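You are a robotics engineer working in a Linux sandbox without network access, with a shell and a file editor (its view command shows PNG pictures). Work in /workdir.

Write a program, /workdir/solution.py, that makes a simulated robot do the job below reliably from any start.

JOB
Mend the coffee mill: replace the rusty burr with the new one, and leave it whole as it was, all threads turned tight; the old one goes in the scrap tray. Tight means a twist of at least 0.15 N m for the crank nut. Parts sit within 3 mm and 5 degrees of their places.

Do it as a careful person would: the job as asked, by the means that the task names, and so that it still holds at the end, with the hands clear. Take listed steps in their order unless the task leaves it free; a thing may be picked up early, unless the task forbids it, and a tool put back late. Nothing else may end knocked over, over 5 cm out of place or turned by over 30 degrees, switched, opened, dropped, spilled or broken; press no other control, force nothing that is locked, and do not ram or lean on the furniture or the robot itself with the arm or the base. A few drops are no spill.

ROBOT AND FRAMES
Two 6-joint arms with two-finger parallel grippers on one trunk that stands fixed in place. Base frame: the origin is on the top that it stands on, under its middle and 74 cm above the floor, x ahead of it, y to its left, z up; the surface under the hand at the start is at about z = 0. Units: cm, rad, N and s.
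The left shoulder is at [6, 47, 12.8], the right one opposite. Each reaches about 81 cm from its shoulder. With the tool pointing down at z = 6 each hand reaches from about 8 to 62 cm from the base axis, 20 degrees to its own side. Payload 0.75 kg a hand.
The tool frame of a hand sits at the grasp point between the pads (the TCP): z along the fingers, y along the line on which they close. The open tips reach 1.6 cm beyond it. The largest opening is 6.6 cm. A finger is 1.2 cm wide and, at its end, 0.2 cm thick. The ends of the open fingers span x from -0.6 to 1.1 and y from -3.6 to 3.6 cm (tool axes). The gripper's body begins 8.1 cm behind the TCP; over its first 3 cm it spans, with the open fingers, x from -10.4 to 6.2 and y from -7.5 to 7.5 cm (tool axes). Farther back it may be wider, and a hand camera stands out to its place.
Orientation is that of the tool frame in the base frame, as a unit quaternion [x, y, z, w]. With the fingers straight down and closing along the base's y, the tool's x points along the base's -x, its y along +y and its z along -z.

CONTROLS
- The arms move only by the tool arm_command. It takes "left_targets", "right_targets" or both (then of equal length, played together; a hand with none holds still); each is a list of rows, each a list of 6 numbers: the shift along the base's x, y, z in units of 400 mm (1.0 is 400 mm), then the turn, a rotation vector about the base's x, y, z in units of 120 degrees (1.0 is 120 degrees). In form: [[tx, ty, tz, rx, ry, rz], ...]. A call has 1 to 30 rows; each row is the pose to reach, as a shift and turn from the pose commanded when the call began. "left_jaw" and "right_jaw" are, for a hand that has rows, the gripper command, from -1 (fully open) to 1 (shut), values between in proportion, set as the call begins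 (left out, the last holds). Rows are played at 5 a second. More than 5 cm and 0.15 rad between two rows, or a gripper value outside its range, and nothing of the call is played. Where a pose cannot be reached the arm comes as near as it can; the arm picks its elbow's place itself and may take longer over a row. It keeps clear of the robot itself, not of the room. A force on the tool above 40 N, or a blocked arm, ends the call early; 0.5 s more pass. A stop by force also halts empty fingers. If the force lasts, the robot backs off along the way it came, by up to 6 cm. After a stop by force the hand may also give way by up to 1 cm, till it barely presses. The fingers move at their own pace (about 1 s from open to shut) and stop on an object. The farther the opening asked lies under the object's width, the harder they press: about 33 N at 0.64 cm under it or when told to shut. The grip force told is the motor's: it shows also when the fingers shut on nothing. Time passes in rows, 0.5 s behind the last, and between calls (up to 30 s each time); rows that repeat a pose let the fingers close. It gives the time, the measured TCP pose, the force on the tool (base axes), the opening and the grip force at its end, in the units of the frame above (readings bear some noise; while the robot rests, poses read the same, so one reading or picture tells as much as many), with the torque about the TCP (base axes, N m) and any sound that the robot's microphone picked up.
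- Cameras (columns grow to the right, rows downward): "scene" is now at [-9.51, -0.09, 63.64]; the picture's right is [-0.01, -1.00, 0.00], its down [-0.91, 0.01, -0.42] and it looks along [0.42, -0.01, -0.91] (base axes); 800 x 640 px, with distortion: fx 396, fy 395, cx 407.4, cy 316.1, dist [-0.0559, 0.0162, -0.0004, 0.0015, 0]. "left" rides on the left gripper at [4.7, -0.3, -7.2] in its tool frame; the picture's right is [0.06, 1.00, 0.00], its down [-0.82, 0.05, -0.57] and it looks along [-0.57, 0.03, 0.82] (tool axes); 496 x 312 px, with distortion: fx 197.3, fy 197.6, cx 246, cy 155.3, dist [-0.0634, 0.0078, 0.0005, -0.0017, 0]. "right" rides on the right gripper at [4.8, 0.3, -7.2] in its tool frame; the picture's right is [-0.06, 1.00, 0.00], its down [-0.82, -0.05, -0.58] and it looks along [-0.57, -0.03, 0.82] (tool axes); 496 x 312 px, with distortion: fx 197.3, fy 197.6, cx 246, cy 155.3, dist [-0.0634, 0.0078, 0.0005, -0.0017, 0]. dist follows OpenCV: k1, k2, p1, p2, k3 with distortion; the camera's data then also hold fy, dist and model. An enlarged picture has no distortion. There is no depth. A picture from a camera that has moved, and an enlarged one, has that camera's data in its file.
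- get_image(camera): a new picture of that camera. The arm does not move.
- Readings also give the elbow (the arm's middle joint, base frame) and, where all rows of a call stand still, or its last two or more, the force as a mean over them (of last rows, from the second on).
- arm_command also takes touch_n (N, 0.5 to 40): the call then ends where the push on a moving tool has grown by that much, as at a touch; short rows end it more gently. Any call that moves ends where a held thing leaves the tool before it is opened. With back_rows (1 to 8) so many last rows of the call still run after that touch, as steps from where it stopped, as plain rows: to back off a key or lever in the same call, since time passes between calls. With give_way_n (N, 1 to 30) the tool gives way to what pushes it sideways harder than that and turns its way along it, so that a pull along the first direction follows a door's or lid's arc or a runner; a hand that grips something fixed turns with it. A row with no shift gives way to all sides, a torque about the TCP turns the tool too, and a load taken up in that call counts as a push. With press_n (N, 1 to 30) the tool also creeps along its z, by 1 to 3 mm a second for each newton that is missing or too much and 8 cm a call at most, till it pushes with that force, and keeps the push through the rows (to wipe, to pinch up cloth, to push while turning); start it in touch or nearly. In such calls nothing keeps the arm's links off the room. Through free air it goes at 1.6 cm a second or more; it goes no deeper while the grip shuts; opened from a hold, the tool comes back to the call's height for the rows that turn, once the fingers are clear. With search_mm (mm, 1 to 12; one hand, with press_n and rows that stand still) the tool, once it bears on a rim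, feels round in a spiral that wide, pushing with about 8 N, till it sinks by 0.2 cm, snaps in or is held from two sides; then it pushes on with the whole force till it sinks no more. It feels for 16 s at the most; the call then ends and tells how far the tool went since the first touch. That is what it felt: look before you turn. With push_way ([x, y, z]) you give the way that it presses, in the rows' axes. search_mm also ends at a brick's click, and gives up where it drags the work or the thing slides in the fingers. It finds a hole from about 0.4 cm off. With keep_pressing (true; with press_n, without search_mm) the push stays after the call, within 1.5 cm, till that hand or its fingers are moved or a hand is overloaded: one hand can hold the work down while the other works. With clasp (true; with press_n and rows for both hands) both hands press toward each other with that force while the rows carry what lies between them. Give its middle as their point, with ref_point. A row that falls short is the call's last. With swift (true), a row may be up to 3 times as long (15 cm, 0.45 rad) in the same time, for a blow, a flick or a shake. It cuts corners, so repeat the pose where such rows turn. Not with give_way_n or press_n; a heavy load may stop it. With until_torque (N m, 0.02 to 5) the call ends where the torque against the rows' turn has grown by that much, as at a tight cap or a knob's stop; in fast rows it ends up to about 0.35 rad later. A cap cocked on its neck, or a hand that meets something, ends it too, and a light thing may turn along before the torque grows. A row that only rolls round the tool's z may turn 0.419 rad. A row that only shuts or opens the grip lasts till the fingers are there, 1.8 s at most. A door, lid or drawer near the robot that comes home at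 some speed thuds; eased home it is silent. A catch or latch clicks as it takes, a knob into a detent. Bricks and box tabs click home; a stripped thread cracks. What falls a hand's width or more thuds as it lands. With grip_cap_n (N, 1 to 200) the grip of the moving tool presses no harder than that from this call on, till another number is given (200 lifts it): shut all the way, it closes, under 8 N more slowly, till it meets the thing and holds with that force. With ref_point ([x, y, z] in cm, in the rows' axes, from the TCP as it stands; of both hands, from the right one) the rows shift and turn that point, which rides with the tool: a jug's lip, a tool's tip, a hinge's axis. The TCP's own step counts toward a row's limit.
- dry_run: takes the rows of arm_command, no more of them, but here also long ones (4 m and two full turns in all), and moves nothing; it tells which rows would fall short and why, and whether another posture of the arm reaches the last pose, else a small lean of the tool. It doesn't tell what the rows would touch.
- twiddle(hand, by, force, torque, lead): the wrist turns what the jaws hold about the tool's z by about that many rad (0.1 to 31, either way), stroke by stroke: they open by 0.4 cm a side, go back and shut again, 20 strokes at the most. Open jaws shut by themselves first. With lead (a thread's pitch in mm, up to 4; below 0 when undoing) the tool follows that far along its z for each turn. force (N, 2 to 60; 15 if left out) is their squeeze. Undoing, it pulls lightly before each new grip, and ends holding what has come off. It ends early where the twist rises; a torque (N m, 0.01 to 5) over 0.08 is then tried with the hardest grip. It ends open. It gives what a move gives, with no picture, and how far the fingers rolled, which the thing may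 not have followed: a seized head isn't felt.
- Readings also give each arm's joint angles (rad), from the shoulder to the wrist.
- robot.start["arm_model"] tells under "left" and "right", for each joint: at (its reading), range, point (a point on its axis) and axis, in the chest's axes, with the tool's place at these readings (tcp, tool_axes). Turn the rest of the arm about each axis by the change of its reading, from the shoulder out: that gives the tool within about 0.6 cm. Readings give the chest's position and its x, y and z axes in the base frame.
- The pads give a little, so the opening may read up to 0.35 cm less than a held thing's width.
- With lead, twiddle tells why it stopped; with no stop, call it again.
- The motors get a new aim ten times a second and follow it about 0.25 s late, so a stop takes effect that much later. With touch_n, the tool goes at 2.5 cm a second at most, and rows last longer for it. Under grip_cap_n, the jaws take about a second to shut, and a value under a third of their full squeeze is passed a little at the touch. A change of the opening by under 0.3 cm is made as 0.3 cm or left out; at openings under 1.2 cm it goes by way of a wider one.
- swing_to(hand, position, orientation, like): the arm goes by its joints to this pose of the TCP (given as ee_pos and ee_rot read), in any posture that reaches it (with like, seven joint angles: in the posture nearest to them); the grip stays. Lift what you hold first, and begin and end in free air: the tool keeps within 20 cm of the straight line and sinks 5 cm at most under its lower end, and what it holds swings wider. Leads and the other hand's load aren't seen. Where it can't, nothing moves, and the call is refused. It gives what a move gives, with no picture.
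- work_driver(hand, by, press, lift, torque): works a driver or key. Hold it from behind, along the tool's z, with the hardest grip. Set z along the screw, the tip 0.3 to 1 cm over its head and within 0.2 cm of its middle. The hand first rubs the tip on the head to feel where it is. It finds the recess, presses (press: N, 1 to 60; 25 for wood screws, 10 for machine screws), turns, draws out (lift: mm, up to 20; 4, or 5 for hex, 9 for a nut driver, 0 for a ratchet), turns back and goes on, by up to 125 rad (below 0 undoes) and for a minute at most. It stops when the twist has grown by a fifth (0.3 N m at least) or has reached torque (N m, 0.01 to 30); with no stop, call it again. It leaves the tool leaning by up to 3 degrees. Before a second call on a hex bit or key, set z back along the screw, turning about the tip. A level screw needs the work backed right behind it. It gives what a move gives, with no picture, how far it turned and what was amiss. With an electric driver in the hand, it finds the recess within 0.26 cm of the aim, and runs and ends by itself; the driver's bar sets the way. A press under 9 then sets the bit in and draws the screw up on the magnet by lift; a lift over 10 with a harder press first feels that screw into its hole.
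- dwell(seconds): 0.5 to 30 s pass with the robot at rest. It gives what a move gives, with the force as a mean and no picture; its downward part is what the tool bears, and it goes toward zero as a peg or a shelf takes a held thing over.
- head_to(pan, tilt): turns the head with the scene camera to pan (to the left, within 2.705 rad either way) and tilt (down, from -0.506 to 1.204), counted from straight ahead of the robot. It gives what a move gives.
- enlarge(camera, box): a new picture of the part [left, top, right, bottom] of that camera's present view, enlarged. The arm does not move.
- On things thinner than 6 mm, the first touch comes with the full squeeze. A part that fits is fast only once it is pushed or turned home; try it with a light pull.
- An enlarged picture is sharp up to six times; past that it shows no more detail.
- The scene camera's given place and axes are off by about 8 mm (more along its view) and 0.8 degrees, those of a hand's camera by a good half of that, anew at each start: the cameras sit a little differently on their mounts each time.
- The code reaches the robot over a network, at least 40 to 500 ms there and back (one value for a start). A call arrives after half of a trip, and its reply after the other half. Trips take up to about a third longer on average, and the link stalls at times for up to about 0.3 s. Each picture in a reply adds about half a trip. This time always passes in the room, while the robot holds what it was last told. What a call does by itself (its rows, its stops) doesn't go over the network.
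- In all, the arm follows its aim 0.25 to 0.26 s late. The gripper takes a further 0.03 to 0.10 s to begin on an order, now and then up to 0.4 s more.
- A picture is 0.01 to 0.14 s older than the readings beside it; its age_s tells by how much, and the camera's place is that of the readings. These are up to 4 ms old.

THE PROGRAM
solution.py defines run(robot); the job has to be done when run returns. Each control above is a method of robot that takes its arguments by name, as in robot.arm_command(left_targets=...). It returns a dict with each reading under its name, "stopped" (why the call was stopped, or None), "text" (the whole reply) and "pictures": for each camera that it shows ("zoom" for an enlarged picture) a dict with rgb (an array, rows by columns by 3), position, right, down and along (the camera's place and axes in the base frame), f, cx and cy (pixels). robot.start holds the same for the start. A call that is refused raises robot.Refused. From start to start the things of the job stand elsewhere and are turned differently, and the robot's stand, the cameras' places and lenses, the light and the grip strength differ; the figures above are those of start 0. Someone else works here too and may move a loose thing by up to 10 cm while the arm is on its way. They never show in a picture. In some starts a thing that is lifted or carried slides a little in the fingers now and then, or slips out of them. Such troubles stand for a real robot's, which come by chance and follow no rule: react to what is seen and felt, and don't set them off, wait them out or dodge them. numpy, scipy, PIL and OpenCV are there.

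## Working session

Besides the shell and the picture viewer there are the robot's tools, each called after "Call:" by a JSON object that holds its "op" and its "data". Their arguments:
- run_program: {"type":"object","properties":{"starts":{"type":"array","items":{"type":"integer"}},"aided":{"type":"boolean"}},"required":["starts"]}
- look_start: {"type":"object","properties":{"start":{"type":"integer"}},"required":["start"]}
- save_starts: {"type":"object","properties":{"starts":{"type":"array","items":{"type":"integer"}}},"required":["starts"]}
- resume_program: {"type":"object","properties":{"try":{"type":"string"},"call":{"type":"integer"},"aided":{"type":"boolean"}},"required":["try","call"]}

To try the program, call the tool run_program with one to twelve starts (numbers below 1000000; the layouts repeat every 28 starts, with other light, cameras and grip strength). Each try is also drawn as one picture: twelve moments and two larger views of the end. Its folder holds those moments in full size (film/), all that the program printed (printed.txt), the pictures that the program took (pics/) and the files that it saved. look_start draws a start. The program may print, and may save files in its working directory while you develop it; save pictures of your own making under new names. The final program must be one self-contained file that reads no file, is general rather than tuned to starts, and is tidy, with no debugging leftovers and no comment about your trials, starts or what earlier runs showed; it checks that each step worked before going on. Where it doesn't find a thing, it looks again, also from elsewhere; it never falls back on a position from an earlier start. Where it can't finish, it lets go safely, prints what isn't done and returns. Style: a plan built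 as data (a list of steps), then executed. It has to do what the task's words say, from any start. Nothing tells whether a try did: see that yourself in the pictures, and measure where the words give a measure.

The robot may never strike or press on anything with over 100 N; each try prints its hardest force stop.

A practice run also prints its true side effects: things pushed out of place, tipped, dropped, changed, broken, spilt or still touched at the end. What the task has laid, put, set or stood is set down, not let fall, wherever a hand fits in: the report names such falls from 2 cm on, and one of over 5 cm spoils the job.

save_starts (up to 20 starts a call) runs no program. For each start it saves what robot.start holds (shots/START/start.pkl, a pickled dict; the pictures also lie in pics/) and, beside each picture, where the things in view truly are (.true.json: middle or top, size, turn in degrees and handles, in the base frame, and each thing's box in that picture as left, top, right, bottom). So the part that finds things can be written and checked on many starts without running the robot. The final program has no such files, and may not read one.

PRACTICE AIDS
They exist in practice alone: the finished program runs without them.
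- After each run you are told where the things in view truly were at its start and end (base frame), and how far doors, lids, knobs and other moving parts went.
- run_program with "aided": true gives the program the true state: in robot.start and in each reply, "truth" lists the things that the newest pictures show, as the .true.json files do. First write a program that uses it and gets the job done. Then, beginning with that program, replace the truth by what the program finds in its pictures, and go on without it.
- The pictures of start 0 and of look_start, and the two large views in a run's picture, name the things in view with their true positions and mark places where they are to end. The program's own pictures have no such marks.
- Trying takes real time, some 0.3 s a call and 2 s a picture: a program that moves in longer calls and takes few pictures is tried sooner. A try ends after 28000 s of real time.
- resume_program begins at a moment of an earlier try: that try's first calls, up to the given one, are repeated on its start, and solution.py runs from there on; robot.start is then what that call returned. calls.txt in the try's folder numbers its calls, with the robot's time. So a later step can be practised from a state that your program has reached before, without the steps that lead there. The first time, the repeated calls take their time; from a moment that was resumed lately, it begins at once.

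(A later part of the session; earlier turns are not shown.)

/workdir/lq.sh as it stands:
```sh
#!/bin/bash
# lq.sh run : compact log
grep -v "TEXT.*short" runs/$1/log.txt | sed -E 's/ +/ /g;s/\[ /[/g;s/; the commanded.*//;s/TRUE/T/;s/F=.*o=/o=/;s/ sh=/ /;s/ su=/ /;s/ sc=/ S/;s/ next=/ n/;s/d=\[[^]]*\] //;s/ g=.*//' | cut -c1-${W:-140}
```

```bash
cd /workdir && ./lq.sh 049_start60 | grep -n "DROPPED\|MISHAP\|STOP\|TEXT\|choose\|STEP" | tail -60; echo; ./lq.sh 049_start59 | grep -n "DROPPED\|MISHAP\|STOP\|TEXT\|choose\|STEP" | tail -70
```

```text
59:STEP 2 park nut call=86 t=165 pics=22
66: choose left [27.65 11.98 2. ] [-0.01 1.05] 14.75 14.75 14.75
67: TEXT 101 heard: thud
68:DROPPED nut [27.65 11.98 18.21]
69: MISHAP test drop
73: choose left [32.76 11.65 3.9 ] [0. 0.] 0.0 0.0 0.0
75: choose left [32.21 11.95 2.05] [-0.58 31.66] 2.05 2.05 2.05
80: choose left [19.33 19.27 1.85] [0. 34.38] 14.57 14.57 14.57
82: choose left [19.21 19.2 3.9 ] [-0. 0.] 0.0 0.0 0.0
84: choose left [19.2 19.29 2.01] [-0. 0.] 0.0 0.0 0.0
88: choose left [27.77 11.99 1.96] [-0.01 1.02] 14.75 14.75 14.75
92:STEP 3 park crank call=151 t=256 pics=37
98: choose left [17.64 20.41 1.94] [-0. 0.79] 16.28 16.28 16.28
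102:STEP 4 park ring call=168 t=282 pics=42
107: MISHAP stopped in row 9 (left hand): the held thing left the tool
121: choose left [9.17 19.98 1.78] [-0. 0.31] 17.47 17.47 17.47
122: TEXT 192 heard: thud
123:DROPPED ring [10.52 16.34 20.73]
124: MISHAP test drop
128: choose left [10.59 14.53 3.7 ] [-60.99 22.92] 4.13 4.13 4.13
130: choose left [11.27 14.79 1.69] [-60.7 22.92] 4.13 8.34 4.38
133: choose left [24.35 16.38 1.74] [-90. 23.03] 17.18 17.18 17.18
135: choose left [24.55 16. 3.72] [0.53 0. ] 0.0 0.0 0.0
137: choose left [24.56 15.83 1.82] [24.91 0. ] 0.22 0.22 0.22
143: choose left [24.5 19.19 1.71] [-0. 0.35] 17.27 17.27 17.27
147:STEP 5 park sleeve call=240 t=389 pics=58
153: choose left [9.33 19.99 2. ] [-0. 0.27] 17.45 17.45 17.45
154: TEXT 252 heard: thud
155:DROPPED sleeve [9.33 19.99 12.72]
156: MISHAP test drop
160: choose left [10.65 20.22 4.05] [0. 0.] 0.0 0.0 0.0
162: choose left [10.66 20.11 1.7 ] [-133.28 0. ] 5.9 5.9 5.9
166: choose left [9.58 20.13 1.92] [0. 0.] 17.54 17.54 17.54
168: choose left [9.35 19.1 4.05] [0. 0.] 0.0 0.0 0.0
170: choose left [9.24 19.93 1.72] [-89.72 14.61] 3.26 3.81 3.81
174: choose left [9.81 19.07 1.72] [45. 34.38] 19.06 19.06 19.06
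176: choose left [9.76 18.81 4.05] [0. 0.] 0.0 0.0 0.0
178: choose left [10.22 19.22 2.02] [0. 0.] 0.0 0.0 0.0
182: choose left [9.26 19.99 2.1 ] [-0. 0.64] 17.43 17.43 17.43
186:STEP 6 park hopper call=317 t=504 pics=75
192: choose left [32.42 18.39 5.26] [-0. 0.96] 23.73 23.73 23.73
196:STEP 7 scrap rusty burr call=334 t=530 pics=80
203: choose left [29.24 34.04 4.12] [-0.01 0.86] 0.0 0.0 0.0
208:STEP 8 install new burr call=354 t=564 pics=86
209: choose none left 96
210: choose right [21.96 -34.41 3.75] [-9.51 0. ] 0.08 0.08 0.08
212: choose right [21.98 -34.43 4.03] [-9.62 0. ] 0.08 0.08 0.08
216: choose right [27.69 -0.01 3.55] [-0. 0.72] 15.15 15.15 15.15
217:DROPPED new burr [26.23 -8.65 10.57]
218: MISHAP test drop
222: choose left [25.3 -11.78 5.73] [-22.3 22.92] 3.79 3.79 0.07
223: MISHAP stopped in row 21 (left hand): the force on the tool passed its limit at 66 N (the readings are from after the stop)
225: choose left [25.3 -11.78 5.73] [-22.3 22.92] 3.79 3.79 0.07
226: MISHAP stopped in row 22 (left hand): the force on the tool passed its limit at 70 N (the readings are from after the stop)
227: MISHAP stopped in row 3 (left hand): the force on the tool passed its limit at 48 N (the readings are from after the stop)
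228: MISHAP stopped in row 3 (left hand): the force on the tool passed its limit at 49 N (the readings are from after the stop)
229: MISHAP stopped in row 3 (left hand): the force on the tool passed its limit at 64 N (the readings are from after the stop)
230: MISHAP stopped in row 3 (left hand): the force on the tool passed its limit at 54 N (the readings are from after the stop)
232: MISHAP stopped in row 3 (left hand): the force on the tool passed its limit at 50 N (the readings are from after the stop)
233: MISHAP stopped in row 3 (left hand): the force on the tool passed its limit at 44 N (the readings are from after the stop)

271: choose left [19.34 16.72 1.83] [-89.85 23.13] 15.3 15.3 15.3
273: choose left [19.23 16.62 3.83] [-89.86 22.92] 3.6 3.6 3.6
275: choose left [19.38 16.61 1.86] [-89.66 22.92] 3.6 3.6 3.6
278: choose left [19.16 16.7 1.88] [-89.89 23.11] 15.3 15.3 15.3
280: choose left [19.23 16.62 3.83] [-90.01 22.92] 3.6 3.6 3.6
282: choose left [19.23 16.58 1.86] [-90.89 22.92] 3.6 3.6 3.6
285: choose left [19.23 16.52 1.92] [-90.01 23.31] 15.59 15.59 15.59
287: choose left [19.23 16.62 3.83] [-89.88 22.92] 3.6 3.6 3.6
289: choose left [19.25 16.64 1.85] [-90.2 22.92] 3.6 3.6 3.6
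292: choose left [19.15 16.51 1.93] [-89.91 23.15] 15.6 15.6 15.6
294: choose left [19.24 16.61 3.83] [-89.71 22.92] 3.6 3.6 3.6
296: choose left [19.12 16.44 1.86] [-91.21 22.92] 3.6 3.6 3.6
299: choose left [19.28 16.62 1.88] [-90.01 22.96] 15.64 15.64 15.64
301: choose left [19.22 16.62 3.83] [-90.08 22.92] 3.6 3.6 3.6
303: choose left [19.37 16.6 1.84] [-90.02 22.92] 3.6 3.6 3.6
306: choose left [19.25 16.6 1.89] [-90.01 23.48] 15.61 15.61 15.61
308: choose left [19.23 16.61 3.83] [-89.82 22.92] 3.6 3.6 3.6
310: choose left [19.35 16.56 1.85] [-90.05 22.92] 3.6 3.6 3.6
313: choose left [19.12 16.53 1.94] [-89.98 23.49] 15.57 15.57 15.57
315: MISHAP the crank does not come to sit well in the fingers
317: choose left [19.23 16.62 3.83] [-89.92 22.92] 3.6 3.6 3.6
319: choose left [19.22 16.49 1.84] [-90.89 22.92] 3.6 3.6 3.6
322: choose left [19.26 16.67 1.8 ] [-89.98 22.92] 15.68 15.68 15.68
324: choose left [19.23 16.62 3.83] [-90.02 22.92] 3.6 3.6 3.6
326: choose left [19.34 16.59 1.89] [-89.96 22.92] 3.6 3.6 3.6
329: choose left [19.31 16.71 1.85] [-89.96 23.15] 15.3 15.3 15.3
331: choose left [19.23 16.62 3.83] [-89.97 22.92] 3.6 3.6 3.6
333: choose left [19.35 16.4 1.83] [-89.86 22.92] 3.6 3.6 3.6
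336: choose left [19.21 16.66 1.85] [-89.92 23.11] 15.64 15.64 15.64
338: choose left [19.24 16.61 3.83] [-89.72 22.92] 3.6 3.6 3.6
340: choose left [19.27 16.57 1.85] [-90.05 22.92] 3.6 3.6 3.6
343: choose left [19.29 16.66 1.89] [-90.03 23.16] 15.76 15.76 15.76
345: choose left [19.24 16.61 3.83] [-89.77 22.92] 3.6 3.6 3.6
347: choose left [19.4 16.4 1.83] [-89.82 22.92] 3.6 3.6 3.6
350: choose left [19.28 16.69 1.78] [-89.93 23.18] 15.3 15.3 15.3
352: choose left [19.22 16.62 3.83] [-90.17 22.92] 3.6 3.6 3.6
354: choose left [19.33 16.57 1.82] [-89.89 22.92] 3.6 3.6 3.6
357: choose left [19.25 16.63 1.81] [-89.96 23.1 ] 15.67 15.67 15.67
359: choose left [19.22 16.62 3.83] [-90.18 22.92] 3.6 3.6 3.6
361: choose left [19.35 16.53 1.9 ] [-90.22 22.92] 3.6 3.6 3.6
364: choose left [19.32 16.61 1.87] [-89.84 23.32] 15.75 15.75 15.75
366: choose left [19.24 16.61 3.83] [-89.81 22.92] 3.6 3.6 3.6
368: choose left [19.38 16.39 1.85] [-89.85 22.92] 3.6 3.6 3.6
371: choose left [15.4 16.65 1.85] [-90.05 23.19] 15.78 15.78 15.78
373: MISHAP the crank does not come to sit well in the fingers
375: choose left [15.22 16.62 3.83] [-90.08 22.92] 3.6 3.6 3.6
377: choose left [15.37 16.57 1.82] [-89.94 22.92] 3.6 3.6 3.6
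380: choose left [19.18 16.61 1.8 ] [-89.9 23.36] 15.66 15.66 15.66
382: choose left [19.23 16.62 3.83] [-89.88 22.92] 3.6 3.6 3.6
384: choose left [19.33 16.5 1.84] [-90.83 22.92] 3.6 3.6 3.6
387: choose left [19.22 16.66 1.92] [-89.97 23.28] 15.3 15.3 15.3
389: choose left [19.23 16.62 3.83] [-89.92 22.92] 3.6 3.6 3.6
391: choose left [19.21 16.63 1.85] [-90.35 22.92] 3.6 3.6 3.6
394: choose left [19.29 16.7 1.79] [-89.75 23.24] 15.3 15.3 15.3
396: choose left [19.23 16.62 3.83] [-89.99 22.92] 3.6 3.6 3.6
398: choose left [19.3 16.43 1.87] [-89.53 22.92] 3.6 3.6 3.6
401: choose left [19.32 16.68 1.83] [-89.98 23.28] 15.3 15.3 15.3
403: choose left [19.23 16.62 3.83] [-89.9 22.92] 3.6 3.6 3.6
405: choose left [19.38 16.44 1.87] [-89.71 22.92] 3.6 3.6 3.6
408: choose left [19.33 16.69 1.88] [-89.93 23.34] 15.3 15.3 15.3
410: choose left [19.24 16.61 3.83] [-89.65 22.92] 3.6 3.6 3.6
412: choose left [19.4 16.39 1.86] [-90.01 22.92] 3.6 3.6 3.6
415: choose left [19.22 16.65 1.85] [-89.87 23.23] 15.77 15.77 15.77
417: choose left [19.23 16.62 3.83] [-89.99 22.92] 3.6 3.6 3.6
419: choose left [19.32 16.51 1.83] [-90.38 22.92] 3.6 3.6 3.6
422: choose left [19.23 16.56 1.83] [-90.01 23.15] 15.65 15.65 15.65
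424: choose left [19.23 16.62 3.83] [-89.89 22.92] 3.6 3.6 3.6
426: choose left [19.36 16.37 1.86] [-90.39 22.92] 3.6 3.6 3.6
429: choose left [19.25 16.61 1.86] [-90. 23.29] 15.63 15.63 15.63
431: MISHAP the crank does not come to sit well in the fingers
```

```bash
cd /workdir && ./lq.sh 049_start59 | grep -n "" | sed -n '85,175p'; ls runs/049_start59 | head -20
```

```text
85: choose left [26.1 18.94 3.42] [45. 0.] 6.09 6.09 6.09
86: p36 l loose crank r5 0.67 S0.99 n0.66 up [26.59 14.36 -0.05] y7 T [26.6, 16.9, 1.5] y99 t3 z-0.2
87: anew [0.12 0.2 -0.53]
88: at l c134 t=288 p=[26.22 19.12 2.78] err=[-0. -0.02 -0.11 0.19 -0.01 0.05] o=3.81
89: shut l c135 t=290 p=[26.19 19.08 2.74] yaw=45 o=2.1
90: choose left [21.62 20.41 2.84] [0. 0.39] 14.52 14.52 14.52
91: down l c141 t=300 p=[21.69 20.48 2.77] err=[0.07 0.07 -0.07 -0.1 -0.14 -0.16] o=2.08
92: choose left [18.61 17. 3.83] [-104.57 22.92] 3.6 3.6 3.6
93: p38 l loose crank r6 0.60 S0.92 n0.49 up [18.59 16.88 0.08] y-37 T [20.3, 18.8, 1.5] y53 t3 z-0.2
94: choose left [18.65 17.13 1.91] [-104.15 22.92] 3.6 3.6 3.6
95: at l c150 t=324 p=[18.69 17.04 1.95] err=[0.05 -0.09 0.04 -0.17 -0.27 -0.1 ] o=3.98
96: shut l c151 t=325 p=[18.69 17.03 1.95] yaw=-104 o=2.18
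97: choose left [19.3 16.57 1.87] [-90.14 23.78] 15.3 15.3 15.3
98: down l c157 t=337 p=[19.38 16.43 1.97] err=[0.08 -0.14 0.1 -0.37 -0.31 0.06] o=2.18
99: choose left [19.23 16.62 3.83] [-89.9 22.92] 3.6 3.6 3.6
100: p40 l loose crank r6 0.60 S0.90 n0.51 up [19.35 16.21 0.09] y-22 T [20.6, 18.5, 1.5] y68 t3 z-0.2
101: choose left [19.35 16.47 1.92] [-89.92 22.92] 3.6 3.6 3.6
102: at l c165 t=356 p=[19.29 16.61 1.87] err=[-0.06 0.15 -0.05 0.33 0.03 -0.34] o=3.97
103: shut l c166 t=357 p=[19.32 16.6 1.9 ] yaw=-90 o=2.18
104: choose left [19.19 16.77 1.78] [-89.85 22.87] 15.3 15.3 15.3
105: down l c172 t=368 p=[19.33 16.67 1.88] err=[0.15 -0.1 0.1 -0.44 -0.34 0.17] o=2.18
106: choose left [19.24 16.61 3.83] [-89.66 22.92] 3.6 3.6 3.6
107: p42 l loose crank r6 0.58 S0.89 n0.50 up [19.29 16.32 0. ] y-22 T [20.5, 18.6, 1.5] y68 t3 z-0.2
108: choose left [19.29 16.57 1.83] [-89.97 22.92] 3.6 3.6 3.6
109: at l c182 t=391 p=[19.3 16.54 1.91] err=[0.01 -0.03 0.07 0.09 -0.12 0.16] o=3.97
110: shut l c183 t=392 p=[19.29 16.56 1.89] yaw=-90 o=2.18
111: choose left [19.23 16.6 1.9 ] [-89.99 23.24] 15.61 15.61 15.61
112: down l c189 t=403 p=[19.22 16.53 1.88] err=[-0.02 -0.07 -0.02 -0.31 -0.3 -0.17] o=2.18
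113: choose left [19.22 16.62 3.83] [-90.16 22.92] 3.6 3.6 3.6
114: p44 l loose crank r6 0.58 S0.89 n0.48 up [19.18 16.3 0.02] y-23 T [20.4, 18.5, 1.5] y67 t3 z-0.2
115: choose left [19.18 16.55 1.85] [-90.67 22.92] 3.6 3.6 3.6
116: at l c197 t=421 p=[19.17 16.61 1.88] err=[-0.01 0.07 0.03 -0.08 0.03 0. ] o=3.97
117: shut l c198 t=423 p=[19.21 16.61 1.9 ] yaw=-91 o=2.18
118: choose left [19.23 16.7 1.86] [-89.84 23.32] 15.3 15.3 15.3
119: down l c204 t=433 p=[19.21 16.52 1.88] err=[-0.02 -0.18 0.02 -0.49 -0.07 -0.05] o=2.18
120: choose left [19.23 16.62 3.83] [-90. 22.92] 3.6 3.6 3.6
121: p46 l loose crank r6 0.57 S0.89 n0.51 up [19.17 16.27 0.05] y-23 T [20.4, 18.5, 1.5] y67 t3 z-0.2
122: choose left [19.17 16.52 1.88] [-90.3 22.92] 3.6 3.6 3.6
123: at l c212 t=452 p=[19.18 16.48 1.93] err=[0.01 -0.04 0.05 -0.01 -0.23 -0.4 ] o=3.97
124: shut l c213 t=453 p=[19.2 16.54 1.9 ] yaw=-90 o=2.18
125: choose left [19.26 16.58 1.88] [-90. 23.28] 15.62 15.62 15.62
126: down l c219 t=464 p=[19.37 16.43 1.92] err=[0.11 -0.15 0.04 -0.61 -0.43 -0.06] o=2.18
127: choose left [19.24 16.61 3.83] [-89.6 22.92] 3.6 3.6 3.6
128: p48 l loose crank r6 0.58 S0.88 n0.48 up [19.35 16.14 0.01] y-23 T [20.6, 18.4, 1.5] y67 t3 z-0.2
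129: choose left [19.35 16.39 1.84] [-90.31 22.92] 3.6 3.6 3.6
130: at l c227 t=482 p=[19.39 16.42 1.82] err=[0.04 0.02 -0.03 0.08 0. 0.31] o=3.97
131: shut l c228 t=484 p=[19.34 16.38 1.85] yaw=-91 o=2.18
132: choose left [19.26 16.65 1.8 ] [-89.91 22.99] 15.82 15.82 15.82
133: down l c234 t=494 p=[19.27 16.61 1.87] err=[0.02 -0.04 0.07 -0.5 -0.23 0.01] o=2.18
134: choose left [19.21 16.62 3.83] [-90.31 22.92] 3.6 3.6 3.6
135: p50 l loose crank r6 0.58 S0.88 n0.49 up [19.23 16.35 -0. ] y-23 T [20.5, 18.6, 1.5] y67 t3 z-0.2
136: choose left [19.24 16.6 1.83] [-90.53 22.92] 3.6 3.6 3.6
137: at l c244 t=516 p=[19.25 16.62 1.85] err=[0.01 0.02 0.02 -0.15 -0.21 -0.08] o=3.97
138: shut l c245 t=518 p=[19.26 16.62 1.85] yaw=-91 o=2.18
139: choose left [19.25 16.64 1.85] [-89.96 23.32] 15.3 15.3 15.3
140: down l c251 t=528 p=[19.36 16.54 1.87] err=[0.11 -0.1 0.02 -0.49 -0.23 0.21] o=2.18
141: MISHAP the crank does not come to sit well in the fingers
142: scene mill [18.51 5.51 0. ] 0.26
143: choose left [19.23 16.62 3.83] [-89.92 22.92] 3.6 3.6 3.6
144: p53 l loose crank r6 0.57 S0.88 n0.49 up [19.31 16.31 0.01] y-23 T [20.6, 18.6, 1.5] y68 t3 z-0.2
145: choose left [19.31 16.56 1.84] [-90.19 22.92] 3.6 3.6 3.6
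146: at l c265 t=560 p=[19.39 16.67 1.96] err=[0.07 0.11 0.12 -0.01 -0.29 0. ] o=3.97
147: shut l c266 t=562 p=[19.31 16.64 2. ] yaw=-90 o=2.18
148: choose left [19.31 16.73 1.94] [-90.02 23.16] 15.3 15.3 15.3
149: down l c272 t=572 p=[19.26 16.79 1.99] err=[-0.05 0.06 0.04 -0.24 -0.1 -0.21] o=2.18
150: choose left [19.23 16.62 3.83] [-90. 22.92] 3.6 3.6 3.6
151: p55 l loose crank r6 0.60 S0.91 n0.52 up [19.19 16.47 0.03] y-23 T [20.5, 18.7, 1.5] y67 t3 z-0.2
152: choose left [19.19 16.72 1.86] [-90.6 22.92] 3.6 3.6 3.6
153: at l c280 t=591 p=[19.21 16.83 1.93] err=[0.02 0.12 0.07 0.08 0.02 -0.06] o=3.97
154: shut l c281 t=592 p=[19.2 16.74 1.96] yaw=-91 o=2.18
155: choose left [19.25 16.74 1.9 ] [-89.87 23.02] 15.3 15.3 15.3
156: down l c287 t=603 p=[19.29 16.64 1.96] err=[0.04 -0.09 0.06 -0.31 -0.18 -0.11] o=2.18
157: choose left [19.23 16.62 3.83] [-89.94 22.92] 3.6 3.6 3.6
158: p57 l loose crank r6 0.59 S0.90 n0.50 up [19.24 16.34 0.03] y-23 T [20.5, 18.6, 1.5] y67 t3 z-0.2
159: choose left [19.24 16.59 1.86] [-90.72 22.92] 3.6 3.6 3.6
160: at l c296 t=624 p=[19.23 16.58 1.93] err=[-0.01 -0.01 0.07 0.08 -0.16 -0.07] o=3.97
161: shut l c297 t=625 p=[19.25 16.6 1.93] yaw=-91 o=2.18
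162: choose left [19.23 16.61 1.9 ] [-89.98 23.1 ] 15.62 15.62 15.62
163: down l c303 t=636 p=[19.29 16.5 1.92] err=[0.06 -0.11 0.02 -0.46 -0.28 0.14] o=2.18
164: choose left [19.23 16.62 3.83] [-89.92 22.92] 3.6 3.6 3.6
165: p59 l loose crank r6 0.60 S0.91 n0.50 up [19.25 16.25 0.04] y-23 T [20.5, 18.5, 1.5] y67 t3 z-0.2
166: choose left [19.25 16.5 1.87] [-90.33 22.92] 3.6 3.6 3.6
167: at l c313 t=658 p=[19.27 16.46 1.82] err=[0.02 -0.05 -0.05 -0.15 -0.18 -0.12] o=3.97
168: shut l c314 t=660 p=[19.27 16.46 1.82] yaw=-91 o=2.18
169: choose left [19.26 16.58 1.77] [-89.96 23.39] 15.82 15.82 15.82
170: down l c320 t=670 p=[19.34 16.52 1.81] err=[0.07 -0.06 0.03 -0.34 -0.2 0.04] o=2.18
171: choose left [19.23 16.62 3.83] [-89.88 22.92] 3.6 3.6 3.6
172: p61 l loose crank r6 0.59 S0.91 n0.48 up [19.31 16.29 0.01] y-23 T [20.6, 18.6, 1.5] y67 t3 z-0.2
173: choose left [19.32 16.54 1.84] [-90.17 22.92] 3.6 3.6 3.6
174: at l c328 t=689 p=[19.39 16.58 1.89] err=[0.07 0.04 0.04 -0.07 -0.19 0.04] o=3.97
175: shut l c329 t=691 p=[19.4 16.57 1.9 ] yaw=-90 o=2.18
calls.txt
film
film.png
log.txt
p001.pkl
p002.pkl
p003.pkl
p004.pkl
p005.pkl
p006.pkl
p007.pkl
p008.pkl
p009.pkl
p010.pkl
p011.pkl
p012.pkl
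p013.pkl
p014.pkl
p015.pkl
p016.pkl
```

```bash
cd /workdir && ./lq.sh 049_start61 | grep -n "" | tail -70; cat dev.py
```

```text
235: choose left [24.48 34.96 4.33] [0.01 0.97] 0.0 0.0 0.0
236: p112 held rusty burr 0.61 61 [0.09 0.09 3.92] [-1.1 -0.8 -180. ] T [23.8, 35.2, 4.4] y90 t1 z2.8
237: down l c399 t=762 p=[24.51 34.88 4.3 ] err=[0.03 -0.09 -0.02 -0.13 -0.43 -0.13] o=1.71
238: p113 l loose rusty burr r2 0.50 S0.59 up [24.44 34.91 -0.02] y-0 T [23.8, 35.0, 1.9] y90 t0 z0.4
239: tray [24.27 34.12 0.4 ] True
240:STEP 8 install new burr call=404 t=769 pics=114
241: choose right [35.54 -35.92 3.75] [-12.09 0. ] 0.11 0.11 0.11
242: p115 r loose new burr r3 0.80 S0.92 up [35.32 -35.95 -0.12] y-12 T [35.2, -36.5, 1.5] y168 t0 z0.0
243: choose right [35.47 -35.98 3.63] [-12.11 0. ] 0.11 0.11 0.11
244: at r c410 t=777 p=[35.54 -36.02 3.69] err=[0.07 -0.03 0.06 -0.04 -0.24 -0.17] o=3.41
245: shut r c411 t=778 p=[35.54 -36. 3.69] yaw=-12 o=1.71
246: p116 held new burr 0.72 116 [0.25 0.01 3.63] [-0.7 -0.5 179.7] T [35.3, -36.5, 4.3] y168 t0 z2.8
247: TEXT 415 heard: thud
248:DROPPED new burr [35.55 -35.99 19.92]
249: MISHAP test drop
250: scene mill [19.71 -1.06 0. ] 0.2
251: new [(9.0, -20.0, 0.0461), (39.0, -38.0, 0.0154), (24.0, -30.0, 0.01), (21.0, -23.0, 0.0095), (25.0, -37.0, 0.0057)]
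252: p119 s loose new burr r6 0.36 S0.75 n0.53 (180, 0) [9.57 -19.95 2.99] y-0 T [35.9, -36.3, 1.5] y144 t0 z0.0
253: p120 s loose new burr r6 0.57 S0.72 n0.61 up [36.41 -37.06 0.27] y-5 T [35.9, -36.3, 1.5] y144 t0 z0.0
254: p121 s loose new burr r6 0.40 S0.47 n0.42 (180, 0) [18.68 -23.89 3.03] y0 T [35.9, -36.3, 1.5] y144 t0 z0.0
255: choose right [9.72 -19.95 5.75] [0. 0.] 0.0 0.0 0.0
256: p122 r loose new burr r4 0.56 S0.59 n0.56 (180, 0) [9.51 -19.98 3.27] y0 T [35.9, -36.3, 1.5] y144 t0 z0.0
257: choose right [10.24 -19.96 3.51] [1.18 34.38] 0.0 0.0 0.0
258: p123 r loose new burr r2 0.55 S0.62 n0.52 (180, 0) [10.79 -19.9 3.08] y-0 T [35.9, -36.3, 1.5] y144 t0 z0.0
259: anew [1.28 0.07 -0. ]
260: at r c434 t=816 p=[10.26 -19.9 3.53] err=[0.01 0.07 0.03 0.35 -0.12 -0.11] o=5.3
261: shut r c435 t=818 p=[10.25 -19.92 3.52] yaw=1 o=0.0
262: MISHAP the fingers missed the new burr
263: scene mill [19.71 -1.06 0. ] 0.22
264: choose right [9.67 -19.98 5.75] [0. 0.] 0.0 0.0 0.0
265: p125 r loose new burr r4 0.38 S0.62 n0.59 (112, 0) [11.53 -19.82 2.04] y-103 T [35.9, -36.3, 1.5] y144 t0 z0.0
266: choose right [8.83 -19.21 1.9 ] [167.14 10.31] 2.39 2.39 1.02
267: p126 r loose new burr r2 0.45 S0.46 n0.40 (180, 0) [10.33 -20.15 2.87] y0 T [35.9, -36.3, 1.5] y144 t0 z0.0
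268: at r c452 t=850 p=[8.68 -18.99 2.44] err=[-0.15 0.22 0.54 0.82 -0.12 0.14] o=3.6
269: MISHAP the fingers do not get round the new burr
270: scene mill [19.7 -1.07 0. ] 0.25
271: choose right [10.54 -19.56 5.75] [0. 0.] 0.0 0.0 0.0
272: p128 r loose new burr r4 0.46 S0.68 n0.62 (112, 0) [11.57 -19.75 1.94] y-88 T [35.9, -36.3, 1.5] y144 t0 z0.0
273: choose right [9.05 -19.83 1.92] [1.96 31.66] 2.05 2.05 1.0
274: p129 r loose new burr r2 0.34 S0.48 n0.37 (112, 0) [10.14 -19.65 1.86] y-37 T [35.9, -36.3, 1.5] y144 t0 z0.0
275: at r c467 t=877 p=[8.95 -19.73 2. ] err=[-0.1 0.1 0.08 0.17 0.29 -0.13] o=3.5
276: shut r c468 t=878 p=[8.92 -19.71 2.02] yaw=2 o=0.0
277: MISHAP the fingers missed the new burr
278: scene mill [19.7 -1.07 0. ] 0.23
279: choose right [10.54 -19.79 5.75] [0. 0.] 0.0 0.0 0.0
280: p131 r loose new burr r4 0.63 S0.73 n0.56 (180, 0) [11.04 -19.29 3. ] y-0 T [35.9, -36.3, 1.5] y144 t0 z0.0
281: choose right [11.77 -19.2 3.23] [6.76 34.38] 0.01 0.01 0.01
282: p132 r loose new burr r2 0.57 S0.63 n0.54 (180, 0) [12.26 -19.15 2.82] y0 T [35.9, -36.3, 1.5] y144 t0 z0.0
283: at r c483 t=904 p=[11.87 -19.04 3.19] err=[0.1 0.16 -0.03 0.27 -0.3 0.13] o=5.3
284: shut r c484 t=906 p=[11.87 -19.08 3.2 ] yaw=7 o=0.0
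285: MISHAP the fingers missed the new burr
286: scene mill [19.7 -1.06 0. ] 0.23
287: choose right [11.19 -19.29 5.75] [0. 0.] 0.0 0.0 0.0
288: p134 r loose new burr r4 0.60 S0.65 n0.47 (180, 0) [11.1 -19.26 3.03] y-0 T [35.9, -36.3, 1.5] y144 t0 z0.0
289: choose right [11.81 -19.08 3.26] [14.33 34.38] 0.03 0.03 0.03
290: p135 r loose new burr r2 0.24 S0.43 n0.42 (112, 0) [12.82 -20.4 1.94] y-132 T [35.9, -36.3, 1.5] y144 t0 z0.0
291: at r c499 t=932 p=[11.89 -18.97 3.32] err=[0.08 0.1 0.07 0.16 -0.34 -0.03] o=5.3
292: shut r c500 t=933 p=[11.9 -19. 3.33] yaw=15 o=0.0
293: MISHAP the fingers missed the new burr
294: scene mill [19.7 -1.06 0. ] 0.22
295: choose right [11.25 -19.26 5.75] [0. 0.] 0.0 0.0 0.0
296: p137 r loose new burr r4 0.65 S0.69 n0.53 (180, 0) [11.1 -19.29 3.11] y-0 T [35.9, -36.3, 1.5] y144 t0 z0.0
297: choose right [11.83 -19.2 3.34] [7.09 34.38] 0.01 0.01 0.01
298: p138 r loose new burr r2 0.54 S0.60 n0.48 (180, 0) [12.27 -19.12 2.84] y0 T [35.9, -36.3, 1.5] y144 t0 z0.0
299: at r c514 t=957 p=[11.89 -19.2 3.39] err=[0.06 0. 0.05 -0.09 -0.06 0.18] o=5.3
300: shut r c515 t=958 p=[11.87 -19.21 3.38] yaw=7 o=0.0
301: MISHAP the fingers missed the new burr
302:GAVE UP
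303: scene mill [19.7 -1.07 0. ] 0.23
304:END call=521 t=966 pics=139 [-0.2 0.25 -0.25 0.83 -1.6 -2.23] [-0.83 -0.37 0.07 4.12 -0.13 2.23]


# ======== development wrapper
import pickle, time, traceback, io, types
np.set_printoptions(precision=2,suppress=True,linewidth=200)
D=types.SimpleNamespace(n=0,calls=0,truth=None,t=0,job=None,pic=None,loose=False)
NAMES={'nut':'crank nut','crank':'mill crank','ring':'setting ring','sleeve':'spacer sleeve','hopper':'bean hopper','rusty burr':'rusty burr','new burr':'new burr'}
def log(*a):
    with open('log.txt','a') as f: print(*[round(float(x),2) if isinstance(x,(float,np.floating)) else x for x in a],file=f)
def tru(name):
    for t in D.truth or []:
        if t['name']==NAMES.get(name,name) and 'centre' in t: return f"TRUE {t['centre']} y{t['yaw']:.0f} t{t['tilt']} z{t['foot_top_z'][0]}"
    return ''
def dbg(tag,*a):
    if a and isinstance(a[0],Arm):
        s=a[0];r=s.last;k=s.name
        e=f"err={gap(s.pose,a[1])*[1,1,1,57.3,57.3,57.3]}" if len(a)>1 else f"yaw={np.degrees(s.yaw(s.pose)):.0f}"
        log(f" {tag} {k[0]} c{D.calls} t={D.t:.0f} p={s.pose[:3,3]} {e} F={np.array(r[k+'_wrist_force'])} Tz={r[k+'_torque'][2]} o={s.opening} g={r[k+'_gripper_force']} {r['stopped'] or ''} {r.get('sound') or ''}")
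    else: log(' '+tag,*a)
class Spy:
    def __init__(s,robot): s.r=robot;s.start=robot.start;s.Refused=robot.Refused
    def __getattr__(s,k):
        def call(**kw):
            r=getattr(s.r,k)(**kw);D.calls+=1;D.t=r.get('time_s',D.t)
            for l in r['text'].split('\n'):
                if 'sound' in l.lower() or 'heard' in l.lower() or 'short' in l.lower(): log('   TEXT',D.calls,l[:200])
            if r.get('pictures'):
                D.n+=1;p=dict(list(r['pictures'].values())[0]);D.truth=r.get('truth');p.update(truth=D.truth,tag=D.step+' '+kw['camera'][0],t=D.t,calls=[]);D.pic=p
                h=D.job and dict(left=D.job.hands[0],right=D.job.hands[1]).get(kw['camera'])
                if h: p['top']=h.lens.top;p['hand']=dict(name=h.name,angles=h.angles,offsets=h.offsets,mount=h.mount,opening=h.opening,hold=h.hold,part=h.part and h.part.name,mill=h.mill,aim=h.aim)
                dump()
            return r
        return call
def dump(): pickle.dump(D.pic,open(f'p{D.n:03d}.pkl','wb'))
_find_part=find_part
def find_part(shot,part,guess,*a):
    f=_find_part(shot,part,guess,*a);held=[h for h in D.job.hands if h.part is part]
    D.pic['calls'].append(dict(kind='held' if held else 'part',part=part.name,guess=guess,args=a,pose=shot.pose,clear=np.packbits(shot.clear),fit=f and f.pose,mount=held[0].mount if held else None));dump()
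    if f is None: log(f'  p{D.n} {part.name} NONE',tru(part.name));return f
    Q=(held[0].mount if held else shot.pose)@f.pose
    log(f"  p{D.n} {'held' if held else 'see'} {part.name} sh={f.share:.2f} su={f.support:.0f} {Q[:3,3]} {np.degrees(np.r_[Q[:2,2],yaw_of(Q)]).round(1)}",tru(part.name))
    return f
_find_loose=find_loose
def find_loose(shot,part,point,reach):
    F=_find_loose(shot,part,point,reach)
    D.pic['calls'].append(dict(kind='loose',part=part.name,point=point,reach=reach,tumbled=part.tumbled,pose=shot.pose,clear=np.packbits(shot.clear),fit=F[0].pose if F else None,fall=F[0].fall if F else None));dump()
    if not F: log(f'  p{D.n} {D.pic["tag"][-1]} loose {part.name} NONE',tru(part.name));return F
    f=F[0];Q=shot.pose@f.pose;G=[g for g in F if g.fall!=f.fall]
    log(f"  p{D.n} {D.pic['tag'][-1]} loose {part.name} r{reach:.0f} sh={f.share:.2f} sc={f.score:.2f}",f"next={G[0].score:.2f}" if G else '',f.fall[:2] if f.fall else 'up',Q[:3,3],f"y{np.degrees(yaw_of(Q)):.0f}",tru(part.name))
    return F
_find_mill=find_mill
def find_mill(shot,outline,guess,doubt):
    f=_find_mill(shot,outline,guess,doubt);D.mf=f
    if D.job and D.pic: D.pic['calls'].append(dict(kind='mill',guess=guess,doubt=doubt,stack=[p.name for p in D.job.stack],rise=D.job.rise,clear=np.packbits(shot.clear),fit=f.pose,pose=shot.pose));dump()
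    return f
_sight=Hand.sight
def sight(s,shot,outline,least,shifted):
    ok=_sight(s,shot,outline,least,shifted);f=D.mf
    log(f"  p{D.n} mill {s.name[0]} {'' if ok else 'FAIL'}{'SHIFTED' if shifted else ''} sh={f.share:.2f} su={f.support:.0f} d={f.nudge*[1,1,1,57.3,57.3,57.3]} at={s.mill[:3,3]} {np.degrees(yaw_of(s.mill)):.1f}",tru('coffee mill'))
    return ok
Hand.sight=sight
class Pk(pickle.Pickler):
    def persistent_id(s,o):
        if isinstance(o,Spy): return 'robot'
        if o is DOWN: return 'DOWN'
        if isinstance(o,(type,types.FunctionType)) and globals().get(getattr(o,'__name__','')) is o and o.__module__==__name__: return o.__name__
def run(robot):
    spy=Spy(robot);first=0;D.step='init'
    if RESUME:
        u=pickle.Unpickler(open(RESUME,'rb'));u.persistent_load=lambda k:spy if k=='robot' else globals()[k]
        job,first,D.n,D.calls,spy.start=u.load()
        for h in job.hands: h.lens=Shot(spy.start['pictures'][h.name])
    else: job=Job(spy)
    D.job=job
    try:
        for i,(step,name) in list(enumerate(PLAN))[first:LAST]:
            D.step=f'{step} {name}';log(f'STEP {i} {D.step} call={D.calls} t={D.t:.0f} pics={D.n}')
            Pk(open(f's{i}.pkl','wb')).dump((job,i,D.n,D.calls,spy.start))
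            if not job.do(step,name): log('GAVE UP');job.give_up();break
        log(f'END call={D.calls} t={D.t:.0f} pics={D.n}',*[np.degrees(h.offsets) for h in job.hands])
        Pk(open(f's{i+1}.pkl','wb')).dump((job,i+1,D.n,D.calls,spy.start))
    except Exception: log(traceback.format_exc())
```

```bash
cd /workdir && cat t49.py | head -40; grep -n "def hand_points" -A22 models.py core.py; ./lq.sh 049_start58 | grep -n "DROPPED\|MISHAP\|STEP\|choose" | head -50; ls runs/049_start58/film runs/049_start61/film
```

```text
from lib import *
import json
def png(run,i,kind='zoom'):
    b=f'/workdir/runs/{run}/pics/{i:03d}_{kind}'
    p=json.load(open(b+'.json'));p['rgb']=cv2.imread(b+'.png')[...,::-1].copy();return p
if __name__=='__main__':
  run='043_start110';top=Shot(png(run,0,'left')).top
  part=PARTS['rusty burr'];ims=[]
  for i in (221,237,239,241):
    s=Shot(png(run,i),top)
    o=lambda m: body_outline(m,False)+tip_outline(m)
    f=find_mill(s,o,inv(s.pose)@placed((19.5,0,0)),np.diag(np.square([2,2,1,.05,.05,.1])))
    print(i,'mill',f.share,f.support)
    for low,high in ((7.02,7.52),(7.02,TIP_Z)):
        g=f.pose@placed((0,0,(low+high)/2))
        F=standing_fits(s,part,g,(0.1,0.1,(high-low)/2),[.05,.05,.3,.01,.01,.1],np.pi)
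        print('  ',[(round(x.share,2),round(x.support),(inv(f.pose)@x.pose)[:3,3].round(2).tolist()) for x in F])
        b=max(F,key=lambda x:x.support)
        ims.append(cv2.resize(draw(s,b,k=4,crop=(*s.project(carry(f.pose,(0,0,9))),55)),(380,380)))
  cv2.imwrite('v/a.png',mont(ims,4))
models.py:41:def hand_points(opening):
models.py-42-    """Points on the fingers, the lower part of the gripper's body and the camera, in the tool frame."""
models.py-43-    levels = ((1.6, 0.6, 0.2), (0, 1.0, 0.9), (-1.5, 1.4, 1.6), (-3, 1.8, 2.5), (-5.5, 2.0, 3.5))
models.py-44-    fingers = [(x * wide, side * (opening / 2 + y * thick), z)
models.py-45-               for z, wide, thick in levels for x in (-1, 0, 1) for y in (0, 1) for side in (-1, 1)]
models.py-46-    return np.vstack([fingers,
models.py-47-                      grid((8.3, 2.075), (7.5, 1.875), (0, 1)) + (-2.1, 0, -8.1),
models.py-48-                      grid((8.3, 4.15), (7.5, 7.5), (0, 1)) + (-2.1, 0, -11.1),
models.py-49-                      grid((1.3, 1.3), (2, 2), (0, 1)) + (4.8, 0, -7.1)])
models.py-50-
models.py-51-
models.py-52-def body_outline(mill, hopper):
models.py-53-    """The mill's two plates against the work top."""
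models.py-54-    eye, bevel, curves = inv(mill)[:3, 3], 0.25, []
models.py-55-    for half, low, high, other_z, other_half in ((5.99, 6.43, PLATE_Z, 0.3, 6.75), (6.61, 0, 1.0, 7.0, 6.15)):
models.py-56-        for quarter in range(4):
models.py-57-            side = mill @ placed((0, 0, 0), quarter * np.pi / 2)
models.py-58-            z = low + bevel if inv(side)[0, 3] > half else high - bevel
models.py-59-            edge = line("teal", side, (half - bevel, half - 0.3, z), (half - bevel, 0.3 - half, z), 40, swell=bevel)
models.py-60-            sight = carry(inv(mill), edge.points) - eye
models.py-61-            sight = sight[:, :2] / sight[:, 2:]
models.py-62-            edge.seen = np.abs(eye[:2] + sight * (other_z - eye[2])).max(axis=1) > other_half
models.py-63-            if hopper:
1:STEP 0 survey new burr call=2 t=2 pics=0
12: choose right [36.24 -25.68 3.75] [10.31 0. ] 0.09 0.09 0.09
14: choose right [37.62 -24.82 3.75] [9.92 0. ] 0.09 0.09 0.09
16:STEP 1 unscrew nut call=28 t=54 pics=12
57:STEP 2 park nut call=86 t=188 pics=22
64: choose left [32.52 10.39 2.03] [-0.01 1.9 ] 15.15 15.15 15.15
68:STEP 3 park crank call=104 t=216 pics=28
74: choose left [21.75 18.86 1.7 ] [0.01 2.67] 16.4 16.4 16.4
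78:STEP 4 park ring call=120 t=245 pics=33
84: choose left [11.79 19.99 1.67] [0. 0.4] 16.96 16.96 16.96
86:DROPPED ring [11.79 19.99 20.62]
87: MISHAP test drop
91: choose left [10.94 18.46 3.72] [-3.81 0. ] 0.03 0.03 0.03
93: choose left [11.34 18.47 1.77] [-3.68 0. ] 0.03 0.03 0.03
97: choose left [28.61 17.59 1.86] [-0. 0.16] 16.73 16.73 16.73
101:STEP 5 park sleeve call=158 t=310 pics=44
107: choose left [12.6 19.99 1.98] [-0. 0.47] 16.64 16.64 16.64
109:DROPPED sleeve [12.6 19.99 20.93]
110: MISHAP test drop
114: choose left [0.72 9.31 3.91] [-0. 22.92] 3.6 3.6 3.6
116: choose none left 0
117: choose none right 12
118: MISHAP the sleeve is out of reach
138: choose none left 96
139: choose right [39.13 -17.13 4.05] [-0. 0.] 0.0 0.0 0.0
160: choose right [14.06 0.66 11.3 ] [0. 22.92] 3.6 3.6 0.26
163: choose none right 89
164: MISHAP the sleeve is out of reach
184: choose left [14.41 0.74 11.32] [30. 0.] 0.26 0.26 0.26
186: choose left [12.77 -0.78 11.32] [0. 0.] 0.0 0.0 0.0
189: choose left [12.37 -0.53 11.32] [-0. 0.] 0.0 0.0 0.0
191: choose left [11.75 -0.88 8.82] [-91.46 10.31] 2.26 5.28 1.15
195: MISHAP the fingers missed the sleeve
197: choose left [11.91 -0.43 11.32] [-0. 0.] 0.0 0.0 0.0
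199: choose left [11.42 -0.54 9.04] [-135.67 0. ] 6.27 6.27 6.27
203: MISHAP the fingers missed the sleeve
205: choose left [11.79 -0.33 11.32] [0. 0.] 0.0 0.0 0.0
207: choose left [11.38 -0.5 9.11] [-136.09 0. ] 6.27 6.27 6.27
211: MISHAP the fingers missed the sleeve
213: choose left [11.75 -0.29 11.32] [0. 0.] 0.0 0.0 0.0
215: choose left [11.42 -0.52 9.12] [-135.89 0. ] 6.27 6.27 6.27
219: MISHAP the fingers missed the sleeve
runs/049_start58/film:
00_0s.png
01_45s.png
02_81s.png
03_139s.png
04_214s.png
05_277s.png
06_342s.png
07_405s.png
08_500s.png
09_567s.png
10_638s.png
11_736s.png

runs/049_start61/film:
00_0s.png
01_48s.png
02_143s.png
03_228s.png
04_300s.png
05_399s.png
06_524s.png
07_620s.png
08_704s.png
09_769s.png
10_914s.png
11_967s.png
```

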